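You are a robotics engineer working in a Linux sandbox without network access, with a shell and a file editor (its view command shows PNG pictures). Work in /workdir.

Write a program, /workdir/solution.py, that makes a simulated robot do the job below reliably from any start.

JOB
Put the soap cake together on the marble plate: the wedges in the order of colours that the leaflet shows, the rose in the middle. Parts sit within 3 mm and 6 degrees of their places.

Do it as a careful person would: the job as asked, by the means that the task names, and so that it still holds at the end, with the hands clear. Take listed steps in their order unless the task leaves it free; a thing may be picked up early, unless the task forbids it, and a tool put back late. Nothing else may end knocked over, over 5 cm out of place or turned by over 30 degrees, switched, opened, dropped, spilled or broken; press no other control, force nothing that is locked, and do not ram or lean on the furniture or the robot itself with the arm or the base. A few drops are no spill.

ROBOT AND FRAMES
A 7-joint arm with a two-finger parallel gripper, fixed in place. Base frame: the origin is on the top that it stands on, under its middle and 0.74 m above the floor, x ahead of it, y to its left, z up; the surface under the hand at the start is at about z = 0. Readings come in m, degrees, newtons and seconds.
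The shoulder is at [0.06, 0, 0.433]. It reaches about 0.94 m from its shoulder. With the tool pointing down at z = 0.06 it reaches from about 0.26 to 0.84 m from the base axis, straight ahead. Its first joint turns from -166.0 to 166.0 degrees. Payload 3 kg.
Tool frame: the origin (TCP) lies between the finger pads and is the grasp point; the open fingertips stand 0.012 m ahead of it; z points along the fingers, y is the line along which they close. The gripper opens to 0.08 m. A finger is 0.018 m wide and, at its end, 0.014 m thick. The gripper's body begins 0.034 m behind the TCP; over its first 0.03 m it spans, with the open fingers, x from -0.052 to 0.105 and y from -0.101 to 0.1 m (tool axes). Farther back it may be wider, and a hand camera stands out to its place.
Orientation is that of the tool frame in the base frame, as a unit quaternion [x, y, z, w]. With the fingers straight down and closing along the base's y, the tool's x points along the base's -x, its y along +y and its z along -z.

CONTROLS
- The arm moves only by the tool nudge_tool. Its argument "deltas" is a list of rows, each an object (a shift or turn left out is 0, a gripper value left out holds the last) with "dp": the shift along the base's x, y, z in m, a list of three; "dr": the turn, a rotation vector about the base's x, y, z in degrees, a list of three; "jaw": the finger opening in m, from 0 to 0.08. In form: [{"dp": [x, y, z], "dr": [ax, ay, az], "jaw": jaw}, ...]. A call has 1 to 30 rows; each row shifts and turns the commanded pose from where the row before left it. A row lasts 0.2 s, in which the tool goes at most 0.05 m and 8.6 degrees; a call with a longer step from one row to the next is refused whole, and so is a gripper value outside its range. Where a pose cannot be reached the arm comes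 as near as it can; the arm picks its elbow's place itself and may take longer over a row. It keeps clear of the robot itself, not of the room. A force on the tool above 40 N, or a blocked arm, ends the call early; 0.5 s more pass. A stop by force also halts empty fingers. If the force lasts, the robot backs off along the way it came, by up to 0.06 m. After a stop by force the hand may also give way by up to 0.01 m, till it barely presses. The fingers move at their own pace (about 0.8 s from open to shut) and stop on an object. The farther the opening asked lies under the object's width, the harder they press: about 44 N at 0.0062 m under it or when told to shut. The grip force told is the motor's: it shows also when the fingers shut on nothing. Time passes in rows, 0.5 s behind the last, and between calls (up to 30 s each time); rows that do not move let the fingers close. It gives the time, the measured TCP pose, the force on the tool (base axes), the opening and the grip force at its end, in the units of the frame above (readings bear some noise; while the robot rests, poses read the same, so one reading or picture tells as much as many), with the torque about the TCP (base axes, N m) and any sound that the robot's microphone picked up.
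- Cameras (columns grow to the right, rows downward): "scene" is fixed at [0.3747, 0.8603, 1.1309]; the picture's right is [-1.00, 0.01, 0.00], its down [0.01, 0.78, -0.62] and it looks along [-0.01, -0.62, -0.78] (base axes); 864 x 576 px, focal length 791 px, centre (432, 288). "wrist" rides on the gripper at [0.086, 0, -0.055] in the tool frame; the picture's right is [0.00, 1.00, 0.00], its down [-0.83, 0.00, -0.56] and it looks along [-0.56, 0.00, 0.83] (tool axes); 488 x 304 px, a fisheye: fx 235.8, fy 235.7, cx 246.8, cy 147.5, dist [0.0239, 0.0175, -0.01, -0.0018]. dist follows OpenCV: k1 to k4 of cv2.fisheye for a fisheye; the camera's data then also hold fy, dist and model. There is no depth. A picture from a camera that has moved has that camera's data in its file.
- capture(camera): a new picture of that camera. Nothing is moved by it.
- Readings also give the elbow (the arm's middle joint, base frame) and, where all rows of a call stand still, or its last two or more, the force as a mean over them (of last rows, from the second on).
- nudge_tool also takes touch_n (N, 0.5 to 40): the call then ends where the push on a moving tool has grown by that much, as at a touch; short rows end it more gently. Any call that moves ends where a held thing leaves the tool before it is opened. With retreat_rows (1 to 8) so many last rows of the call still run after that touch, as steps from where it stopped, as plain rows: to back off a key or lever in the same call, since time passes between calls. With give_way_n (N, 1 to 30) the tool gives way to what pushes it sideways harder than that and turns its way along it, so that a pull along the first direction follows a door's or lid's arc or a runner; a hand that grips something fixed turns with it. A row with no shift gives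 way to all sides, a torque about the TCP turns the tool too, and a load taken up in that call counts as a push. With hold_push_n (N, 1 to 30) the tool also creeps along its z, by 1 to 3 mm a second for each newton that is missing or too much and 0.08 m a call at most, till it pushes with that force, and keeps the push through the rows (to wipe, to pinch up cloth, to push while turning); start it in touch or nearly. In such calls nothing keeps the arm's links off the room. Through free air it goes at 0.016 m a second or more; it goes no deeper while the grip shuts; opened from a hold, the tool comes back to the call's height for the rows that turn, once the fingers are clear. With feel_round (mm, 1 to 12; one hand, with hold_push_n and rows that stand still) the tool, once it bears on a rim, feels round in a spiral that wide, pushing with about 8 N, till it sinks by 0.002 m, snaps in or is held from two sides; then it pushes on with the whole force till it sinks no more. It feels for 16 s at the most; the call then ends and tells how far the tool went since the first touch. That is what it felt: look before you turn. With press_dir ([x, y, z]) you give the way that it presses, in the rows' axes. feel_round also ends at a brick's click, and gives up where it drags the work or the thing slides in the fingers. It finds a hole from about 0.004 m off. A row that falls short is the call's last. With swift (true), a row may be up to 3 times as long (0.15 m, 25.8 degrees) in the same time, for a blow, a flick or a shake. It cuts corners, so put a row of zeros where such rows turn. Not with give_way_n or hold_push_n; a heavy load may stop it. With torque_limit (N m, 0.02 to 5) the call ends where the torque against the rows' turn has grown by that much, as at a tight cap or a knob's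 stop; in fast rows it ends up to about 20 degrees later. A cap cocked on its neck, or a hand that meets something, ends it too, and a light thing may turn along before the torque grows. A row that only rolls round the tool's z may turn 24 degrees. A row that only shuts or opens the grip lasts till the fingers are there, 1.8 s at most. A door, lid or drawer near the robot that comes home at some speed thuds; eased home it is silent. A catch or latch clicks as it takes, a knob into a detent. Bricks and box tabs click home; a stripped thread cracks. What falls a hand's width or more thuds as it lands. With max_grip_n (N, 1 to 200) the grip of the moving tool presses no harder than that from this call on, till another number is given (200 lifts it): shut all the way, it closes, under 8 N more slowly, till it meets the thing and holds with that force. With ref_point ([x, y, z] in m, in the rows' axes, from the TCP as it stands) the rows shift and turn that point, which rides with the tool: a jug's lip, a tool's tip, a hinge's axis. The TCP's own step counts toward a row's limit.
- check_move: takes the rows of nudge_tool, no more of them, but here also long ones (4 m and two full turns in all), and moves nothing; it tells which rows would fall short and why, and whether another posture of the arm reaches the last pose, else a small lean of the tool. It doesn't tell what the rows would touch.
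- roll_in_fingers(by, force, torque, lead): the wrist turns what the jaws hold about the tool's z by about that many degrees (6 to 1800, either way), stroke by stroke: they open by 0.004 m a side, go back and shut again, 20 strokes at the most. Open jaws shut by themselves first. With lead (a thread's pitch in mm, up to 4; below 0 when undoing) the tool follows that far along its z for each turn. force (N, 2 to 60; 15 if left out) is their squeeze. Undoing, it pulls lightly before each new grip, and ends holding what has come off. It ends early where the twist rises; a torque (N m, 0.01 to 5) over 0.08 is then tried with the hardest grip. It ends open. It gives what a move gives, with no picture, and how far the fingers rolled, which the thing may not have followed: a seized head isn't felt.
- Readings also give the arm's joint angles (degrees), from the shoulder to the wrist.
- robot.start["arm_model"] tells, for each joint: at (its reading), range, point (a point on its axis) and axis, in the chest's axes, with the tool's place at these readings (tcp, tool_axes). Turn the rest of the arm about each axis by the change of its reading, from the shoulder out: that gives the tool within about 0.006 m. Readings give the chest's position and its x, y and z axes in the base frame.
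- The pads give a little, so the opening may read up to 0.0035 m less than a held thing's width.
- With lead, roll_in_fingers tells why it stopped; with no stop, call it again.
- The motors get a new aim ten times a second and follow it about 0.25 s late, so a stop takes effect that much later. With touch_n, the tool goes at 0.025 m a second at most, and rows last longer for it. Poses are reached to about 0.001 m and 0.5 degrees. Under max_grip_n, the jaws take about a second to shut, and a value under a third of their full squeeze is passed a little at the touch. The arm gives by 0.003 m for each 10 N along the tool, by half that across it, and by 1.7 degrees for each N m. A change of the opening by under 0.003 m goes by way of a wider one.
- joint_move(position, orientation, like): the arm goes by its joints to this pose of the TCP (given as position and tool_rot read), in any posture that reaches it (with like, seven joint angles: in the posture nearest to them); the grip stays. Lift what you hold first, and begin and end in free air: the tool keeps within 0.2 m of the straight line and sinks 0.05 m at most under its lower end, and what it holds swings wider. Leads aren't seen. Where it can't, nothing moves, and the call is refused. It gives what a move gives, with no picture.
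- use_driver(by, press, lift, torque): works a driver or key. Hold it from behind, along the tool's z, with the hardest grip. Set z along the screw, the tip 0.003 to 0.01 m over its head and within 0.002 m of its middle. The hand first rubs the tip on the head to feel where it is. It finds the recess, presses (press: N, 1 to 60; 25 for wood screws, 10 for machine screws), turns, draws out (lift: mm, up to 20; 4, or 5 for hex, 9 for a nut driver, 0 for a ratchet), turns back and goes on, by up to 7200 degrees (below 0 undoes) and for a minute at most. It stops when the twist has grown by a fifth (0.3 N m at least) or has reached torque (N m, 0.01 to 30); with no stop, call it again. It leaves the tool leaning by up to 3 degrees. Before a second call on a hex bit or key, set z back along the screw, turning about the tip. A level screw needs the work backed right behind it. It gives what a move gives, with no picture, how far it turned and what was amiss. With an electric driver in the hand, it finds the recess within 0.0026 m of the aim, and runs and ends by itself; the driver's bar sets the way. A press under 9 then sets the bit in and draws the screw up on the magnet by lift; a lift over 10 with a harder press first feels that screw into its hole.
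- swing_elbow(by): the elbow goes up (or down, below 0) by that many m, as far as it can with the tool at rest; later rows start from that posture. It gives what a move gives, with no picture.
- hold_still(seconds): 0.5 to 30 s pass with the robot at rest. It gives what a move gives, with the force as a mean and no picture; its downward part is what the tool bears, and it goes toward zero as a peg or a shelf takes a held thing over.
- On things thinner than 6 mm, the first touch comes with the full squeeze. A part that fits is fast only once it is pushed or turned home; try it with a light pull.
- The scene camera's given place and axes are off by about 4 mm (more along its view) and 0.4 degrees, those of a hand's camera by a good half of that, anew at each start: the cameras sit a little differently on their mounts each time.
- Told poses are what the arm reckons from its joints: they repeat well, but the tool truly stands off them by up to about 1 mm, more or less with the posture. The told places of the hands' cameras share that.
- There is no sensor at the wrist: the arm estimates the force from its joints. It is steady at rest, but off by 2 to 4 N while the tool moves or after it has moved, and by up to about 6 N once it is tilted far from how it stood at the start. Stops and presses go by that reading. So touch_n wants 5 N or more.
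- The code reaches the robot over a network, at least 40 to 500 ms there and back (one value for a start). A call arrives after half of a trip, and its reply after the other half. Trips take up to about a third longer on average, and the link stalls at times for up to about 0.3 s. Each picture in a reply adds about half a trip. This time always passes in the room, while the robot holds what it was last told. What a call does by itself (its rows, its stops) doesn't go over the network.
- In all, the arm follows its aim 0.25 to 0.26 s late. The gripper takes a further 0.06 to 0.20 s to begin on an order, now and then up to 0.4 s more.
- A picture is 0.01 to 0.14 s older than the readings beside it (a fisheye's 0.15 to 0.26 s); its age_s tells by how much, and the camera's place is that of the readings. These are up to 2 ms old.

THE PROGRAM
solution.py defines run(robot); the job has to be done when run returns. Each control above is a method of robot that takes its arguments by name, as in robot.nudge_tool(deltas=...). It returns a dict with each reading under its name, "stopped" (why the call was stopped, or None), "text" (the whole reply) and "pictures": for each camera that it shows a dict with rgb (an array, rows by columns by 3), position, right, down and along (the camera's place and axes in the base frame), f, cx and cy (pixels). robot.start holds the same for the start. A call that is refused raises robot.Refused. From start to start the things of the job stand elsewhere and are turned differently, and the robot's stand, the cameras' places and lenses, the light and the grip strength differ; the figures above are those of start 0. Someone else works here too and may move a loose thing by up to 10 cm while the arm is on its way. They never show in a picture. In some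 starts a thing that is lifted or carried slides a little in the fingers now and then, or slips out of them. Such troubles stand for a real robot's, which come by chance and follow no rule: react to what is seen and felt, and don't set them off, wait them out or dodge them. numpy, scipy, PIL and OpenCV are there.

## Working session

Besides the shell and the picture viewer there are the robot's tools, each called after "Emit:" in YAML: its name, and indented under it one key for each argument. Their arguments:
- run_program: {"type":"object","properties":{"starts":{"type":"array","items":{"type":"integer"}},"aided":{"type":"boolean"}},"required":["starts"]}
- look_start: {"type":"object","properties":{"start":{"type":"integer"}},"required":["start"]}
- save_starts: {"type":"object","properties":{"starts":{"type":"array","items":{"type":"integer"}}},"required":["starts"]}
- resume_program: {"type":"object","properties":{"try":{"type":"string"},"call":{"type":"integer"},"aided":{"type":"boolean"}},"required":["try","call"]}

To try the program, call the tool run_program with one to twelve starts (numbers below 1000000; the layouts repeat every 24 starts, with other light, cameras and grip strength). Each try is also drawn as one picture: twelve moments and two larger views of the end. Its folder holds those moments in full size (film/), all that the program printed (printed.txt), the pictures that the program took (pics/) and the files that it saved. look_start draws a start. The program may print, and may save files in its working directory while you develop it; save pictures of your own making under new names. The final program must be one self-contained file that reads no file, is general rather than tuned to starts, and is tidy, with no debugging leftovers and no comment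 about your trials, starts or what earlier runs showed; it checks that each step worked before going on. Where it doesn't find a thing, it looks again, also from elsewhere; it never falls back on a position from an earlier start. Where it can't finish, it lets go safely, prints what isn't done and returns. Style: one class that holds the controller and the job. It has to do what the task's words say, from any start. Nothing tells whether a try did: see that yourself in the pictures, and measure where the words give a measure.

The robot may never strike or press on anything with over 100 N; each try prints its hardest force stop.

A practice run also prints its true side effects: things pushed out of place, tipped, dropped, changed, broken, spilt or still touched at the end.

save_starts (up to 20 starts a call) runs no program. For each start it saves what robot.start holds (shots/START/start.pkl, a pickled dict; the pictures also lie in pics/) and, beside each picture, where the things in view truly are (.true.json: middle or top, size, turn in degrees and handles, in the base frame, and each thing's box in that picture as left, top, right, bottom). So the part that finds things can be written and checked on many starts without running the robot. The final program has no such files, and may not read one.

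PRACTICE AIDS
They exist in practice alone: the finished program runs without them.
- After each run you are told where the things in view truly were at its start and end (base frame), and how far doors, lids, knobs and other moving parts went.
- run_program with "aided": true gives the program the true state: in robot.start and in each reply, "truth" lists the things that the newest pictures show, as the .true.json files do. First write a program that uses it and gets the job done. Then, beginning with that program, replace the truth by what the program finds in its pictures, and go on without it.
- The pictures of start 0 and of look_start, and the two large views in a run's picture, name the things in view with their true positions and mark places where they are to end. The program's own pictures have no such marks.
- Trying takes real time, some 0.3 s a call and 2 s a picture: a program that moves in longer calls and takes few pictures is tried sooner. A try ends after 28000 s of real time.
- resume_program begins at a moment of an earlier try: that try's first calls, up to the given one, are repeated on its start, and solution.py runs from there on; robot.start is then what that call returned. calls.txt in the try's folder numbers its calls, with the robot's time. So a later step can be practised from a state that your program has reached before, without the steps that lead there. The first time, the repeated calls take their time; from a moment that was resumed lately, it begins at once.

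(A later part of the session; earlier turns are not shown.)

View /workdir/runs/034_start38/film.png

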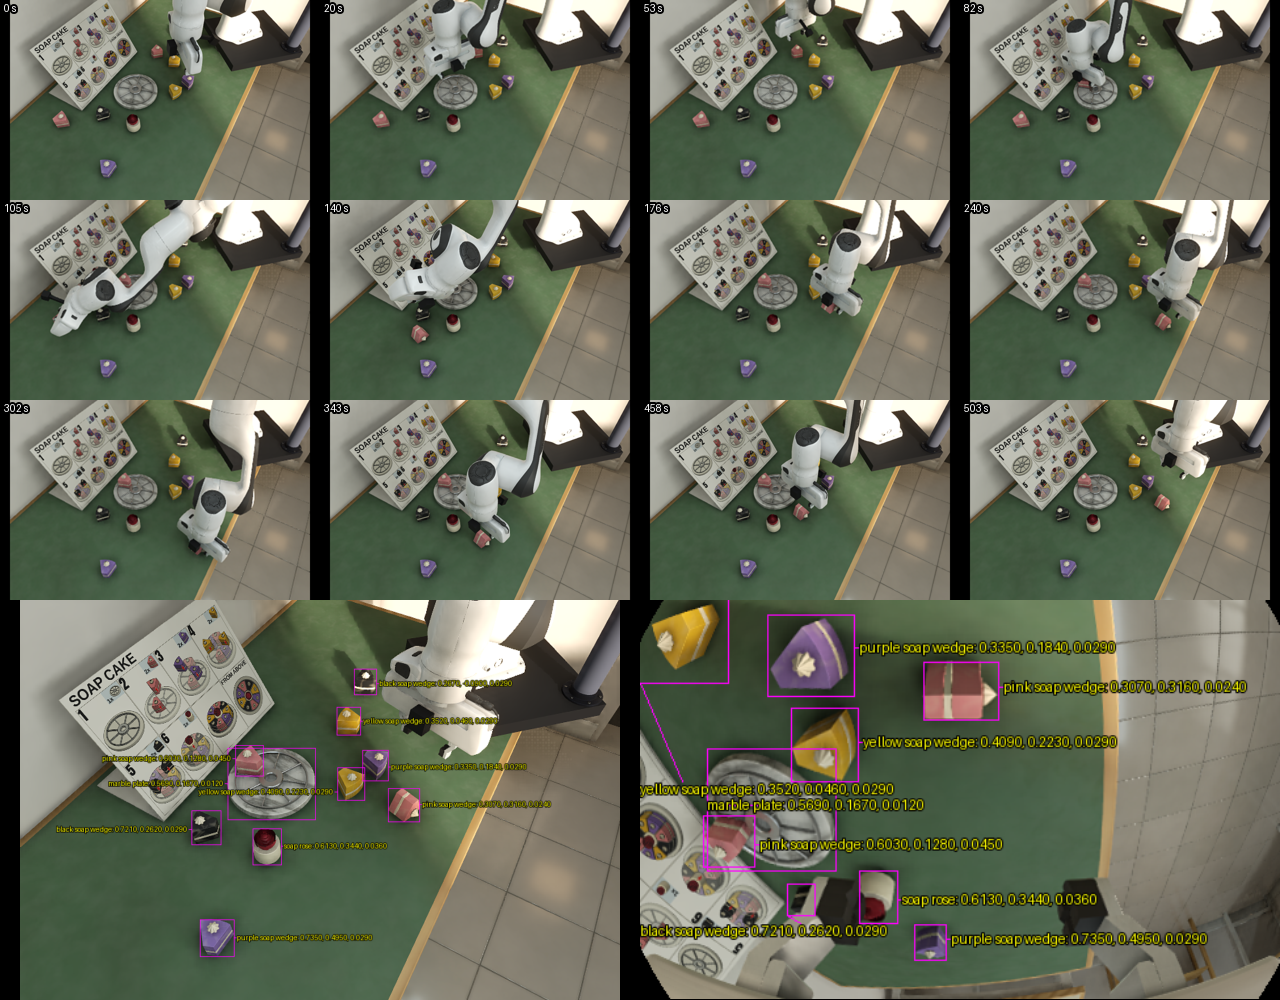

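```bash
cd /workdir && cat src/e_plan.py src/f_move.py src/g_job.py
```

```text
    # ------------------------------------------------------------------ planning

    def feasible(self, tools, gaps, costs, obstacles):
        """Yields, cheapest first, a plan for each pose of the tool that can be approached from above."""
        gaps = np.broadcast_to(gaps, len(tools))
        hovers = shifted(tools, -approach(tools))
        left = self.reach_left(tools)
        costs = costs + np.minimum(distance(hovers, self.tool), 0.2) + angle_between(hovers, self.tool) / 600
        costs = costs + 30 * np.maximum(0.010 - left, 0) - 0.3 * self.hovering(hovers)
        for failure in self.failures:
            costs = costs + 0.6 * ((distance(tools, failure) < 0.025) & (angle_between(failure, tools) < 25))
        order = np.argsort(costs)
        order = order[left[order] > 0.0015]
        for batch in np.array_split(order, [8, *range(40, len(order), 120)]):
            for share in (0, 0.12, 0.25, 0.45, 0.7, 1):
                if len(batch):
                    poses = shifted(tools[batch], -share * approach(tools[batch]))
                    batch = batch[self.hand_room(poses, gaps[batch], obstacles) > 0]
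            for few in (batch[i:i + 8] for i in range(0, len(batch), 8)):
                postures, strains = self.postures(tools[few], hovers[few], obstacles)
                for i in np.argsort(costs[few] + strains / 500)[:np.isfinite(strains).sum()]:
                    n = few[i]
                    yield Record(index=n, tool=tools[n], hover=hovers[n], gap=gaps[n], joints=postures[i])

    def hovering(self, hovers):
        return (distance(hovers, self.tool) < 0.02) & (angle_between(hovers, self.tool) < 10)

    def postures(self, tools, hovers, obstacles):
        """For each pose, the best posture to hover in and come down from, and its strain (infinite if none)."""
        seeds = np.array([(*posture, roll) for posture in POSTURES for roll in (-160, -45, 70)] + [self.joints], float)
        count = len(seeds)
        seeds = np.tile(seeds, (len(tools), 1, 1))
        seeds[:, :-1, 0] += self.azimuth(tools)[:, None]
        low, good = self.solve(np.repeat(tools, count, 0), seeds.reshape(-1, 7))
        high, also = self.solve(np.repeat(hovers, count, 0), low)
        elbow_up = np.abs(high[:, 1:3]).sum(1) < 175
        good &= also & elbow_up & (np.abs(high - low).max(1) < 50)
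        if good.any():
            good[good] = np.minimum(self.arm_room(low[good], obstacles), self.arm_room(high[good], obstacles)) > 0
        slack = np.minimum(np.minimum(low, high) - self.limits[:, 0], self.limits[:, 1] - np.maximum(low, high))
        costs = np.abs(high[:, [2, 4]]).sum(1) + 5 * np.maximum(20 - slack, 0).sum(1)
        costs += 0.3 * np.abs(high - self.joints).max(1)
        costs = np.where(good, costs, np.inf).reshape(-1, count)
        return high.reshape(-1, count, 7)[np.arange(len(tools)), costs.argmin(1)], costs.min(1)

    def seat_plans(self, part, in_hand, gap, seats):
        """Plans to set a part that is held in this way into one of the seats."""
        turns = (0,) if part.kind in COLOURS else range(0, 360, 20)
        seats, turns = grid(seats, turns)
        places = self.seats[seats] @ standing(0, 0, turns)
        tools = self.plate.pose @ places @ np.linalg.inv(in_hand)
        if tilt(tools[0]) > 165:
            for plan in self.feasible(tools, gap, np.zeros(len(tools)), self.obstacles(part, self.plate)):
                plan.seat, plan.place = seats[plan.index], places[plan.index]
                yield plan

    def aside_plans(self, part, in_hand, gap):
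        """Plans to set a part that is held in this way down on a fresh, free spot, as upright as it can be."""
        obstacles = self.obstacles(part)
        spots = np.stack(grid(np.arange(-0.8, 0.8, 0.03), np.arange(-0.8, 0.8, 0.03)), 1)
        out = spots - self.shoulder[:2]
        awkward = np.abs(np.linalg.norm(out, axis=1) - 0.5)
        usable = (awkward < 0.2) & (self.on_table(spots) > 0.07)
        spots, out, awkward = spots[usable], out[usable], awkward[usable]
        away = cdist(spots, obstacles.points[:, :2])
        free = away.min(1)
        headroom = np.minimum(away[:, obstacles.points[:, 2] > HOVER_HEIGHT].min(1),
                              (spots @ obstacles.walls.T - obstacles.wall_offsets).min(1))
        costs = 2 * awkward + 8 * np.maximum(0.10 - free, 0) + 3 * np.maximum(0.2 - headroom, 0)
        costs += cdist(spots, [part.pose[:2, 3], self.plate.pose[:2, 3]]) @ (0.3, 0.4)
        costs += sum(np.linalg.norm(spots - used, axis=1) < 0.08 for used in self.asides)
        best = np.argsort(costs + 9 * (free < 0.055))[:25]
        rests, prices = self.resting_ways(part, in_hand, gap)
        spot, turns, rest = grid(best[free[best] > 0.055], np.arange(0, 360, 30), np.arange(len(rests)))
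        if len(spot):
            tools = standing(*spots[spot].T, turns) @ rests[rest] @ np.linalg.inv(in_hand)
            outward = (tools[:, :2, 2] * unit(out[spot])).sum(1)
            for plan in self.feasible(tools, gap, costs[spot] + prices[rest] - 0.5 * outward, obstacles):
                plan.seat, plan.place = None, rests[rest[plan.index]]
                yield plan

    def resting_ways(self, part, in_hand, gap):
        """The poses, with their costs, in which a held part can be left without the hand meeting the table.

        A part that is let go leaning a little falls on its foot.
        """
        form = self.shapes[part.kind]
        hand = np.vstack([box_points(box, 1) for box in list(HAND_BOXES) + finger_boxes(gap)])
        rests, costs = [], []
        for rank, rest in enumerate(form.rests):
            axis = unit(np.cross((rest @ np.linalg.inv(in_hand))[:3, 2], (0, 0, -1)))
            for lean in range(0, 25 if part.kind in COLOURS and rank == 0 else 9, 4):
                leaning = pose(turn=lean * axis) @ rest
                leaning[2, 3] -= carried(leaning, form.corners)[:, 2].min()
                if carried(leaning @ np.linalg.inv(in_hand), hand)[:, 2].min() > 0.005:
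                    rests.append(leaning)
                    costs.append(lean / 20 + tilt(rest) / 20 + 0.4 * rank)
                    break
        return np.array(rests), np.array(costs)

    def grasp_plans(self, part, seats):
        """Plans to take a part so that it can go into one of the seats or, without seats, aside.

        A wedge that can only be pinched by its dollop is first set aside, where a firmer grip may fit.
        Plans that leave a toppled part lying come last.
        """
        grips, gaps, costs, fitting = self.shapes[part.kind].grips
        tools = part.pose @ grips
        firm, toppled = gaps > PINCH_OPENING, tilt(part.pose) > 30
        if seats:
            usable = (tilt(tools) > 160) & fitting & (firm | bool(self.asides))
        else:
            usable = (tilt(tools) > 128) & (np.abs(tools[:, 2, 1]) < 0.3) & (firm | (not toppled))
        if not usable.any():
            return
        costs = costs + (180 - tilt(tools)) / 100 + 2 * np.abs(tools[:, 2, 1]) + toppled * (180 - tilt(grips)) / 80
        plans = self.feasible(tools[usable], gaps[usable], costs[usable], self.obstacles(part))
        makeshifts = []
        for plan in itertools.islice(plans, 60 if toppled else 150):
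            plan.part, plan.for_seat = part, bool(seats)
            held = part, np.linalg.inv(plan.tool) @ part.pose, plan.gap
            onward = next(self.seat_plans(*held, seats) if seats else self.aside_plans(*held), None)
            if onward is not None and tilt(onward.place) < 30:
                yield plan
            elif onward is not None and toppled:
                makeshifts.append(plan)
        yield from makeshifts

    def grasp_plan(self, parts, seats=None):
        """The best plan to take the nearest of the parts that can be taken."""
        parts = sorted(parts, key=lambda part: distance(part.pose, self.tool))
        return next(filter(None, (self.routed(self.grasp_plans(part, seats)) for part in parts)), None)

    def routed(self, plans):
        """The first of the best plans to whose beginning the arm finds a way, with the stops on that way."""
        for plan in itertools.islice(plans, 6):
            plan.stops = [self.joints] if self.hovering(plan.hover) else self.route(plan.joints)
            if plan.stops:
                return plan
        return None

    def route(self, goal):
        """Postures that lead from the present one to the goal, straight by the joints and clear of everything.

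        Ways are grown at random, mostly upwards, from both ends until two of them can be joined.
        """
        ends = np.array([self.joints, goal])
        tools = self.forward(ends)[0]
        obstacles = self.obstacles()
        load = None
        if self.held is not None:
            corners = carried(self.held.in_hand, self.shapes[self.held.kind].corners)
            load = np.column_stack([corners.min(0), corners.max(0)])

        def room(joints):
            hand = self.hand_room(self.forward(joints)[0], self.gap, obstacles, CLUTTER_HEIGHT, load)
            return np.minimum(hand, self.arm_room(joints, obstacles))

        needed = np.minimum(room(ends) - 0.003, 0.012)

        def clear(first, last):
            path = np.linspace(first, last, int(np.abs(last - first).max() / 2.5) + 2)
            away = cdist(self.forward(path)[0][:, :3, 3], tools[:, :3, 3])
            wanted = np.minimum((needed + 0.05 * away).min(1), 0.012)
            return all((room(path[some]) > wanted[some]).all() for some in (slice(1, None, 6), slice(None)))

        if clear(*ends):
            return list(ends)
        trees = [[ends[0]]], [[ends[1]]]
        for attempt in range(300):
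            own, other = trees[attempt % 2], trees[1 - attempt % 2]
            way = own[0 if attempt < 20 else self.random.integers(len(own))]
            rise = min(0.05 + 0.008 * attempt, 0.2) * self.random.normal((0, 0, 0.8), 0.6 * (attempt % 8 > 1))
            tool = shifted(self.forward(way[-1][None])[0], rise)
            tool[:, 2, 3] = np.minimum(tool[:, 2, 3], 0.55)
            stop = self.solve(tool, way[-1:])[0][0]
            if stop[3] < max(way[-1][3] + 1, 160) and clear(way[-1], stop):
                own.append(way + [stop])
                for rest in sorted(other, key=lambda rest: np.linalg.norm(rest[-1] - stop))[:3]:
                    if clear(stop, rest[-1]):
                        return (own[-1] + rest[::-1])[::-1 if attempt % 2 else 1]
        return None

    # ------------------------------------------------------------------ moving

    def call(self, control, **arguments):
        """Calls a control that moves the robot, and notices if the held part is lost on the way."""
        self.inspected = False
        reply = self.note(control(**arguments))
        if self.held is not None and (self.gap < 0.012 or "left the tool" in (reply["stopped"] or "")):
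            self.forget(self.held)
            self.held = None
            raise Trouble("the part slipped out of the fingers")
        return reply

    def rows_to(self, target, step):
        shift, turn = target[:3, 3] - self.tool[:3, 3], turn_between(self.tool, target)
        count = int(max(np.linalg.norm(shift) / step, np.linalg.norm(turn) / 6)) + 1
        return [{"dp": (shift / count).tolist(), "dr": (turn / count).tolist()}] * count

    def move(self, target, touch=None, step=0.02):
        """Moves the tool straight to a pose and lets it settle. Returns False if something stopped it."""
        rows = self.rows_to(target, step) + [{"dp": [0, 0, 0]}] * 3
        guard = {"touch_n": touch} if touch else {}
        return not any(self.call(self.robot.nudge_tool, deltas=rows[i:i + 30], **guard)["stopped"]
                       for i in range(0, len(rows), 30))

    def set_jaws(self, gap):
        self.call(self.robot.nudge_tool, deltas=[{"jaw": float(np.clip(gap, 0, 0.08))}], max_grip_n=GRIP_FORCE)

    def travel(self, stops):
        """Takes the arm along a route."""
        for first, last in zip(stops, stops[1:]):
            count = int(np.ceil((np.abs(last - first) / (45, 35, 45, 45, 60, 60, 120)).max() - 0.01))
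            for joints in np.linspace(first, last, count + 1)[1:]:
                self.take_posture(joints)
        self.move(self.tool)

    def take_posture(self, joints, splits=2):
        """Goes to a posture by the joints; a step that the robot refuses is split into smaller ones."""
        tool = self.forward(joints[None])[0][0]
        try:
            reply = self.call(self.robot.joint_move, position=tool[:3, 3].tolist(), like=joints.tolist(),
                              orientation=Rotation.from_matrix(tool[:3, :3]).as_quat().tolist())
        except self.robot.Refused:
            if not splits:
                self.refused = np.vstack([self.refused, joints])
                raise Trouble("the robot found no way to a posture") from None
            for between in np.linspace(self.joints, joints, 4)[1:]:
                self.take_posture(between, splits - 1)
            return
        if reply["stopped"] or np.abs(self.joints - joints).max() > 20:
            raise Trouble("the arm did not go the planned way")

    def view_from(self, spot, height, turns=(0, 45, -45, 90, -90, 135, -135, 180)):
        """Takes the hand over a spot, pointing down, at the first of the turns that it can have there."""
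        at = pose((*spot[:2], height))
        hovers = at @ standing(0, 0, self.azimuth(at) + np.array(turns, float)) @ pose(turn=(180, 0, 0))
        obstacles = self.obstacles()
        free = self.hand_room(hovers, self.gap, obstacles) > 0.015
        for joints, strain, clear in zip(*self.postures(hovers, hovers, obstacles), free):
            stops = np.isfinite(strain) and clear and self.route(joints)
            if stops:
                self.travel(stops)
                return True
        return False

    def rise(self):
        """Draws the hand back above the clutter, if it is lower."""
        way = approach(self.tool)
        share = (HOVER_HEIGHT + 0.035 - self.tool[2, 3]) / HOVER_HEIGHT
        if share > 0.1:
            self.move(shifted(self.tool, -share * way))

    # ------------------------------------------------------------------ the job

    def get_bearings(self):
        """Finds the leaflet and the plate, moving the arm out of the scene camera's way if need be."""
        out = self.tool[:2, 3] - self.shoulder[:2]
        self.move(shifted(self.tool, (0, 0, max(0.42 - self.tool[2, 3], 0))), step=0.04)
        for turn in (None, 0, 45, -45, 80, -80):
            if turn is not None:
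                spot = self.shoulder[:2] + 0.33 * standing(0, 0, turn)[:2, :2] @ unit(out)
                if self.on_table(spot) < 0.05 or not self.view_from(spot, 0.45):
                    continue
            self.survey()
            if self.plate is not None and self.ring and self.steps and not self.missing():
                break
        if self.plate is None or self.leaflet is None:
< truncated lines 271-274 >
..."
        if not self.calibrated:
            self.plate.pose = standing(*self.plate.pose[:2, 3], heading(self.leaflet.pose))
        views = []
        for turns in ((-90, -70, -110), (0, 20, -20), (100, 80, 120), (170, 150, -150)):
            if self.view_from(self.plate.pose[:2, 3], 0.14, turns):
                was = self.plate.pose
                view = self.inspect()
                views = (views if distance(was, self.plate.pose) < 0.008 else []) + [view] * self.plate.in_view
        if len(views) < 2:
            raise Trouble("the plate could not be measured")
        if not self.calibrated:
            self.calibrate(views)
        self.adjust(views, self.plate, ROUND)
        turn = self.rib_turn(views)
        if turn is None and not any(part.seat is not None for part in self.parts):
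            raise Trouble("the plate's ribs could not be made out")
        self.plate.pose = self.plate.pose @ standing(0, 0, turn or 0)
        self.carry_seated()
        self.plate_measured = True
        if not self.leaflet.measured:
            self.measure_leaflet(views)

    def calibrate(self, views):
        """Corrects the cameras' told places: the wrist camera's by close views of the plate, then the scene's."""
        self.plate.pose = standing(*self.plate.pose[:2, 3], heading(self.plate.pose))
        self.adjust(views, self.plate, (0.02, 0.02, 0.0002, 0.001, 0.001, 1e-6), (0.003,) * 3 + (0.004,) * 3,
                    reaches=(5, 4, 3, 2, 1.5, 1.5, 1.5))
        overview = self.overview or self.leaflet.view
        if self.adjust([overview], self.plate, FIXED, (0.01, 0.01) + FIXED[2:], WIDE_SEARCH) < 0.3:
            self.mounts["scene"].pose = np.eye(4)
        self.leaflet.pose = standing(*self.leaflet.pose[:2, 3], heading(self.leaflet.pose), LEAFLET_FOOT)
        self.adjust([self.leaflet.view], self.leaflet, LEANING[:2] + FIXED[:3] + LEANING[5:], reaches=WIDE_SEARCH)
        self.calibrated = True

    def measure_leaflet(self, views):
        """Measures in close views how near to the plate the leaflet stands."""
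        leaflet = self.leaflet
        stood = standing(*leaflet.pose[:2, 3], heading(leaflet.pose), LEAFLET_FOOT)
        found = [(0.6, stood)]
        for shift in (0, -0.01, 0.01):
            leaflet.pose = stood @ pose((0, shift, 0))
            found.append((self.adjust(views, leaflet, LEANING, reaches=WIDE_SEARCH), leaflet.pose))
        support, leaflet.pose = max(found, key=lambda entry: entry[0])
        leaflet.measured = support > 0.6

    def study_leaflet(self):
        """Reads the leaflet with the wrist camera, from several places before it."""
        for across, (back, height) in itertools.product((0.05, 0.14, -0.03), ((0.01, 0.38), (-0.08, 0.26))):
            at = self.leaflet.pose @ pose((across, back, 0))
            facing = heading(at) - 90 - self.azimuth(at)
            if self.view_from(at[:2, 3], height, facing + np.array((0, 25, -25, 50, -50))):
                self.inspect()
            if self.ring and self.steps:
                return
        self.survey()
        raise Trouble("the leaflet could not be read")

    def wanted(self):
        """The kind of part that belongs in each seat; the ring is turned to agree with what sits there."""
        seated = [part for part in self.parts if part.seat is not None]
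        rings = [self.ring[turn:] + self.ring[:turn] + ["rose"] for turn in range(8)]
        return max(rings, key=lambda ring: sum(ring[part.seat] == part.kind for part in seated))

    def loose_parts(self):
        wanted = self.wanted()
        return [part for part in self.parts if part.seat is None or wanted[part.seat] != part.kind]

    def open_seats(self):
        """The seats that are still to be filled, by kind, in the leaflet's order."""
        wanted = self.wanted()
        filled = [part.seat for part in self.parts if part.seat is not None and wanted[part.seat] == part.kind]
        seats = [(kind, [seat for seat in range(9) if wanted[seat] == kind and seat not in filled])
                 for kind in self.steps + ["rose"]]
        return [entry for entry in seats if entry[1]]

    def search(self, kind):
        """Looks for a part that is not where it was: with the scene camera, then all over the table."""
        def found():
            return any(part.kind == kind for part in self.loose_parts())

        self.survey()
        spots = np.stack(grid(np.arange(-0.8, 0.81, 0.2), np.arange(-0.8, 0.81, 0.2)), 1)
        reach = np.linalg.norm(spots - self.shoulder[:2], axis=1)
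        spots = list(spots[(reach > 0.22) & (reach < 0.8) & (self.on_table(spots) > 0.03)])
        spots.insert(0, self.tool[:2, 3])
        while spots and not found():
            spot = spots.pop(int(np.argmin([np.linalg.norm(s - self.tool[:2, 3]) for s in spots])))
            if self.view_from(spot, 0.2) or self.view_from(spot, 0.3):
                self.inspect()
                if not found():
                    self.survey()
            self.lost.add(kind)
        if not found():
            self.phantoms = []
            raise Trouble(f"no loose {kind} part was found")

    def arrived(self, plan):
        """Whether the hand hovers where the plan begins and has had a look; if not, it goes there and looks."""
        if self.inspected and self.hovering(plan.hover):
            return True
        try:
            self.travel(plan.stops)
        except Trouble:
            self.failures.append(plan.tool)
            raise
        self.inspect()
        return False

    def fetch(self, kind, seats):
        """Takes the next part, or first one that is in the way of it.

        Each time that no way is found, the boxes that stand for the hand may come nearer to the leaflet.
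        """
        loose = self.loose_parts()
        due = [part for part in loose if part.kind == kind]
        strays = [part for part in loose if self.over_plate(part.pose[:3, 3])]
        if not due:
            self.search(kind)
            return
        plan = self.grasp_plan(strays) if strays else self.grasp_plan(due, seats) or self.grasp_plan(due)
        if plan is None:
            blocked = strays or due
            near = [part for part in self.parts if all(part is not other for other in blocked)
                    and min(distance(part.pose, other.pose) for other in blocked) < 0.15]
            plan = self.grasp_plan([part for part in near if part.seat is None]) or self.grasp_plan(near)
        if plan is None:
            self.look_again(due[0])
            self.leaflet_room = max(self.leaflet_room - LEAFLET_ROOM, -2 * LEAFLET_ROOM)
            raise Trouble(f"the {kind} part cannot be reached")
        if self.arrived(plan):
            if not plan.part.in_view:
                self.forget(plan.part)
                raise Trouble(f"the {plan.part.kind} part is not clearly where it was")
            self.pick(plan)

    def look_again(self, part):
        """Has a look at a part from wherever the hand can get near it."""
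        out = part.pose[:2, 3] - self.shoulder[:2]
        spot = self.shoulder[:2] + unit(out) * np.clip(np.linalg.norm(out), 0.3, 0.72)
        turns = np.array((0, 45, -45, 90, -90)) + 180 * (np.linalg.norm(out) > 0.72)
        if self.view_from(spot, 0.18, turns) or self.view_from(spot, 0.3, turns):
            self.inspect()

    def descend(self, target, plan):
        """Goes down gently to a pose on the way of a plan."""
        if not self.move(target, TOUCH_FORCE) and distance(self.tool, target) > 0.004:
            self.failures.append(plan.tool)
            raise Trouble("the hand was stopped on its way down")

    def pick(self, plan):
        """Comes down on a part, grips it and lifts it."""
        part = plan.part
        if abs(self.gap - plan.gap) > 0.001:
            self.set_jaws(plan.gap)
        self.verified = False
        self.move(plan.hover)
        planned = part.pose
        self.descend(shifted(plan.tool, -0.45 * approach(plan.tool)), plan)
        self.inspect()
        grip = part.pose @ np.linalg.inv(planned) @ plan.tool
        if not part.in_view or distance(grip, plan.tool) > 0.004 or angle_between(grip, plan.tool) > 10:
            raise Trouble(f"the {part.kind} part is no longer where it was")
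        self.descend(plan.tool, plan)
        self.set_jaws(0)
        self.move(self.tool)
        if self.gap < 0.012:
            self.failures.append(plan.tool)
            self.set_jaws(plan.gap)
            raise Trouble(f"the fingers shut without the {part.kind} part")
        part.in_hand, part.for_seat, part.seat = np.linalg.inv(self.tool) @ part.pose, plan.for_seat, None
        part.in_hand[1, 3] = (np.linalg.inv(plan.tool) @ planned)[1, 3]
        self.held = part
        self.move(shifted(self.tool, -approach(self.tool)))

    def deliver(self, kind, seats):
        """Takes the held part to its seat, or sets it aside to be taken in a better way."""
        part = self.held
        gap = self.gap + 2 * FINGER_ROOM
        strays = [other for other in self.loose_parts() if other is not part and self.over_plate(other.pose[:3, 3])]
        plan = None
        if part.kind == kind and part.for_seat and not strays:
            plan = self.routed(self.seat_plans(part, part.in_hand, gap - 0.004, seats))
        plan = plan or self.routed(self.aside_plans(part, part.in_hand, gap))
        if plan is None:
            raise Trouble(f"there is no place for the {part.kind} part")
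        if not self.arrived(plan):
            return
        if plan.seat is None:
            self.move(plan.hover)
            self.move(shifted(plan.tool, (0, 0, -0.001)), TOUCH_FORCE)
            if self.tool[2, 3] > plan.tool[2, 3] + 0.01:
                self.failures.append(plan.tool)
                raise Trouble("the way down to the table was not free")
        elif not self.plate.in_view:
            self.survey()
            self.inspected = False
            raise Trouble("the plate is not clearly where it was")
        else:
            self.insert(plan)
        self.release(plan.gap, plan.seat)

    def insert(self, plan):
        """Lowers the held part into its seat, lining it up just before it enters and feeling round if it catches."""
        entry = shifted(plan.tool, (0, 0, 0.012 if self.held.kind in COLOURS else 0.04))
        self.move(shifted(plan.tool, (0, 0, 0.07)))
        self.descend(entry, plan)
        for _ in range(2):
            if np.linalg.norm(self.tool[:2, 3] - entry[:2, 3]) > 0.0004 or angle_between(self.tool, entry) > 0.6:
                self.move(entry)
        self.move(shifted(plan.tool, (0, 0, -0.0005)), SEAT_FORCE, step=0.004)
        for _ in range(2):
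            if 0.002 < self.tool[2, 3] - plan.tool[2, 3] < 0.01:
                self.call(self.robot.nudge_tool, deltas=[{"dp": [0, 0, 0]}] * 3, press_dir=[0, 0, -1],
                          hold_push_n=SEAT_FORCE, feel_round=3)
        if self.tool[2, 3] > plan.tool[2, 3] + 0.0035:
            self.failures.append(plan.tool)
            raise Trouble(f"the {self.held.kind} part did not go into its seat")

    def release(self, gap, seat=None):
        """Lets go of the held part, draws back and looks how it stands."""
        part, self.held = self.held, None
        part.seat, self.leaflet_room = seat, LEAFLET_ROOM
        self.asides = self.asides + [part.pose[:2, 3]] if seat is None else []
        self.set_jaws(gap)
        self.move(shifted(self.tool, -approach(self.tool)))
        view = self.inspect()
        if seat is not None and any(other is part for other in self.parts):
            self.check_seat(view, part)
        self.survey()

    def verify(self):
        """Looks at the finished cake from two sides; a part that sits right in neither view counts as loose."""
        views = [self.inspect() for turns in ((0, 30, -30, 60, -60, 90, -90), (180, 150, -150, 120, -120))
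                 if self.view_from(self.plate.pose[:2, 3], 0.15, turns)]
        if not views:
            raise Trouble("the hand could not get over the cake to check it")
        self.verified = all([any(self.check_seat(view, part) for view in views) for part in self.parts])

    def step(self):
        """Does the next thing that the state of the job calls for."""
        if self.plate is None or self.leaflet is None:
            self.get_bearings()
        elif not self.plate_measured:
            self.measure_plate()
        elif not self.ring or not self.steps:
            self.study_leaflet()
        elif not self.open_seats():
            self.verify()
        elif self.held is not None:
            self.deliver(*self.open_seats()[0])
        else:
            self.fetch(*self.open_seats()[0])

    def left_to_do(self):
        """The kinds of the parts that are not in their seats, one entry for each part."""
        if self.ring is None or self.steps is None:
            return [kind for kind, count in COUNTS.items() for _ in range(count)]
        return [kind for kind, seats in self.open_seats() for _ in seats]

    def withdraw(self):
        """Sets down whatever the hand still holds and takes the hand well clear of the table."""
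        self.rise()
        if self.held is not None:
            gap = self.gap + 2 * FINGER_ROOM
            plan = self.routed(self.aside_plans(self.held, self.held.in_hand, gap))
            if plan is not None:
                self.travel(plan.stops)
            self.move(shifted(self.tool, (0, 0, 0.015 - self.tool[2, 3])) if plan is None else plan.tool, TOUCH_FORCE)
            self.held = None
            self.set_jaws(gap)
            self.rise()
        self.move(shifted(self.tool, (0, 0, max(0.22 - self.tool[2, 3], 0))))

    def run(self):
        """Works step by step; after a step that fails it draws back, looks again and goes on from there."""
        fewest, steps, troubles, shaken = len(self.seats), 0, 0, False
        while not (self.verified and not self.left_to_do()) and steps < MOST_STEPS and troubles < MOST_TROUBLES:
            steps += 1
            try:
                if shaken:
                    shaken = False
                    self.rise()
                    self.survey()
                    self.inspect()
                self.step()
            except (Trouble, self.robot.Refused) as trouble:
                print(f"Looking again: {trouble}.")
                troubles, shaken = troubles + 1, True
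            if len(self.left_to_do()) < fewest:
                fewest, steps, troubles = len(self.left_to_do()), 0, 0
        try:
            self.withdraw()
        except (Trouble, self.robot.Refused) as trouble:
            print(f"The hand could not be taken clear: {trouble}.")
        if self.left_to_do():
            print(f"Not done: these parts are not in their places: {', '.join(self.left_to_do())}.")
        else:
            print("The cake is put together." if self.verified else "Not done: the finished cake could not be checked.")


def run(robot):
    SoapCake(robot).run()
```

```bash
cd /workdir && wc -l runs/034_start38/trace.txt && head -c 14000 runs/034_start38/trace.txt
```

```text
53 runs/034_start38/trace.txt
   [2] scene 3.0s +yellow +purple +yellow +pink +pink +rose +black +purple
   [6] scene 0.9s +black
PLATE [22] (0.5689,0.1670,0.0000 h-138.2 t0.1) err[-0.1, -0.0, 0.0] -0.2d T0 leaflet True None
PICK [25] pink (0.4206,-0.0401,0.0001 h-158.3 t0.1) err[-0.4, -0.1, 0.1] -0.3d T0 tilt 0 seat=True open 0.060 q=[-5, 16, 0, 160, 4, 3, 59]
   gap 0.0477 in hand[0.2, -0.0, 32.0]
   [36] wrist 0.5s held[0.2, -0.0, 32.0] t0.1 err[0.4, -0.6, 0.5] -0.2d T0
   in 2 off [0.2 0.2 0.1]
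REL [41] pink (0.6036,0.1277,0.0163 h-48.1 t0.3) F=[-2.2, 0.2, 0.9] clock 80.6
   seat pink 2 [0.93 0.93 0.62 0.93 0.55 0.75 0.63] err[0.5, -0.3, 0.3] -0.2d T0
PICK [51] pink (0.8859,0.2509,-0.0000 h-161.7 t0.0) err[0.9, -0.1, -0.0] 0.3d T0 tilt 50 seat=False open 0.030 q=[55, 78, -50, 74, 4, 15, -110]
Looking again: the fingers shut without the pink part.
PICK [67] pink (0.8802,0.2564,-0.0002 h-163.3 t0.1) err[0.1, -0.6, -0.2] 0.7d T0 tilt 40 seat=False open 0.030 q=[35, 65, -22, 70, -29, 22, 76]
   gap 0.016 in hand[35.2, 4.7, 50.8]
   [76] stopped: the held thing left the tool; the commanded pose is now the measured one F=[-2.6, 0.5, -1.6]
Looking again: the part slipped out of the fingers.
   [77] scene 2.4s +pink(0.7574,0.3291,0.0240 h2.9 t90.0)
PICK [81] pink (0.7562,0.3281,0.0234 h6.6 t90.0) err[0.9, -0.6, -0.6] -23.4d T90 tilt 8 seat=False open 0.070 q=[23, 60, 5, 74, -7, 38, 2]
   gap 0.0575 in hand[-1.1, -29.0, -4.7]
   [94] wrist 2.0s held[-1.1, -28.9, -4.6] t90.0 err[1.5, 0.9, -0.2] 8.4d T91
REL [96] pink (0.4111,0.3495,0.0237 h144.1 t89.8) F=[0.3, -0.4, -0.5] clock 180.8
PICK [102] pink (0.4093,0.3483,0.0237 h26.2 t90.0) err[-0.3, -0.6, -0.3] -3.8d T90 tilt 0 seat=False open 0.070 q=[47, 29, 0, 138, -10, 8, 26]
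   gap 0.0575 in hand[-1.5, -29.0, -3.5]
   [112] wrist 0.4s held[0.8, -29.2, -6.8] t90.1 err[-0.7, -0.6, 2.2] -2.2d T90
REL [114] pink (0.3514,0.3789,0.0263 h27.3 t90.2) F=[-2.7, 0.3, -0.4] clock 222.4
PICK [120] pink (0.3520,0.3799,0.0238 h90.6 t90.0) err[0.2, -0.2, -0.2] 60.6d T90 tilt 0 seat=False open 0.070 q=[51, 29, 4, 136, -8, 15, 31]
   gap 0.0575 in hand[-1.5, -29.0, -3.2]
   [130] wrist 0.5s held[-1.0, -28.9, -4.3] t90.1 err[0.8, 0.4, -0.1] -0.4d T90
REL [132] pink (0.4420,0.4100,0.0240 h-80.4 t90.0) F=[0.1, 2.3, -1.2] clock 262.1
PICK [138] pink (0.4399,0.4088,0.0237 h3.1 t90.0) err[0.4, -0.1, -0.3] -26.9d T90 tilt 0 seat=False open 0.070 q=[43, 37, 6, 118, -5, 29, 22]
   gap 0.0575 in hand[-1.0, -29.0, -4.7]
   [148] wrist 0.2s held[-1.0, -29.0, -4.7] t89.8 err[1.6, 0.3, -1.4] -128.0d T90
REL [150] pink (0.4115,0.4703,0.0230 h-99.0 t90.1) F=[0.3, 1.5, -2.6] clock 301.7
PICK [156] pink (0.4104,0.4699,0.0236 h-8.3 t90.0) err[0.4, -0.3, -0.4] -39.3d T90 tilt 0 seat=False open 0.070 q=[51, 39, 5, 114, -7, 27, 30]
   gap 0.0575 in hand[-1.1, -29.0, -4.1]
   [166] wrist 0.2s held[-1.0, -28.8, -5.0] t90.1 err[1.3, 0.1, -0.2] 0.3d T90
REL [168] pink (0.5319,0.4104,0.0236 h50.1 t89.9) F=[-0.2, 1.8, 0.5] clock 339.4
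PICK [174] pink (0.5301,0.4095,0.0236 h-11.0 t90.0) err[0.6, -0.3, -0.4] -41.0d T90 tilt 0 seat=False open 0.070 q=[38, 44, 6, 104, -6, 35, 16]
   gap 0.0575 in hand[-1.3, -29.0, -4.1]
   [184] wrist 0.6s held[-1.0, -28.9, -4.7] t89.8 err[1.4, -0.2, -0.6] 1.3d T90
REL [186] pink (0.5017,0.4700,0.0237 h40.1 t90.0) F=[-1.0, 0.2, 1.8] clock 375.8
PICK [192] pink (0.4994,0.4692,0.0238 h-3.5 t90.0) err[-0.0, 0.3, -0.3] -33.5d T90 tilt 0 seat=False open 0.070 q=[44, 47, 6, 98, -6, 39, 22]
   gap 0.0575 in hand[-1.3, -29.0, -4.2]
   [202] wrist 0.2s held[-1.0, -28.9, -4.9] t89.9 err[1.2, -0.1, -0.7] -0.1d T90
REL [204] pink (0.4717,0.5300,0.0241 h-11.2 t90.1) F=[-2.9, 0.9, 0.4] clock 413.4
PICK [210] pink (0.4720,0.5303,0.0241 h-93.5 t90.0) err[0.4, -0.6, 0.1] 56.5d T90 tilt 0 seat=False open 0.070 q=[48, 52, 7, 88, -6, 44, 27]
   gap 0.0575 in hand[-1.0, -29.0, -6.0]
   [220] wrist 1.9s held[-1.4, -28.8, -5.6] t90.1 err[1.2, 0.4, 0.5] -4.4d T90
REL [222] pink (0.5023,0.2901,0.0242 h47.4 t90.0) F=[-1.1, -0.8, 1.2] clock 452.6
PICK [228] pink (0.5023,0.2902,0.0240 h-116.5 t90.0) err[0.0, -0.6, 0.0] 34.5d T90 tilt 0 seat=False open 0.070 q=[31, 32, 4, 130, -8, 16, 13]
   gap 0.0575 in hand[-0.4, -29.0, -4.7]
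   [238] wrist 2.0s held[0.5, -29.0, -6.1] t90.0 err[-0.8, -0.6, 1.4] -2.2d T90
Not done: these parts are not in their places: pink, purple, purple, yellow, yellow, black, black, rose.
END [('pink', [6]), ('purple', [3, 7]), ('yellow', [0, 4]), ('black', [1, 5]), ('rose', [8])] cpu 132 mount [ 84.4   0.7 -52.8]
```

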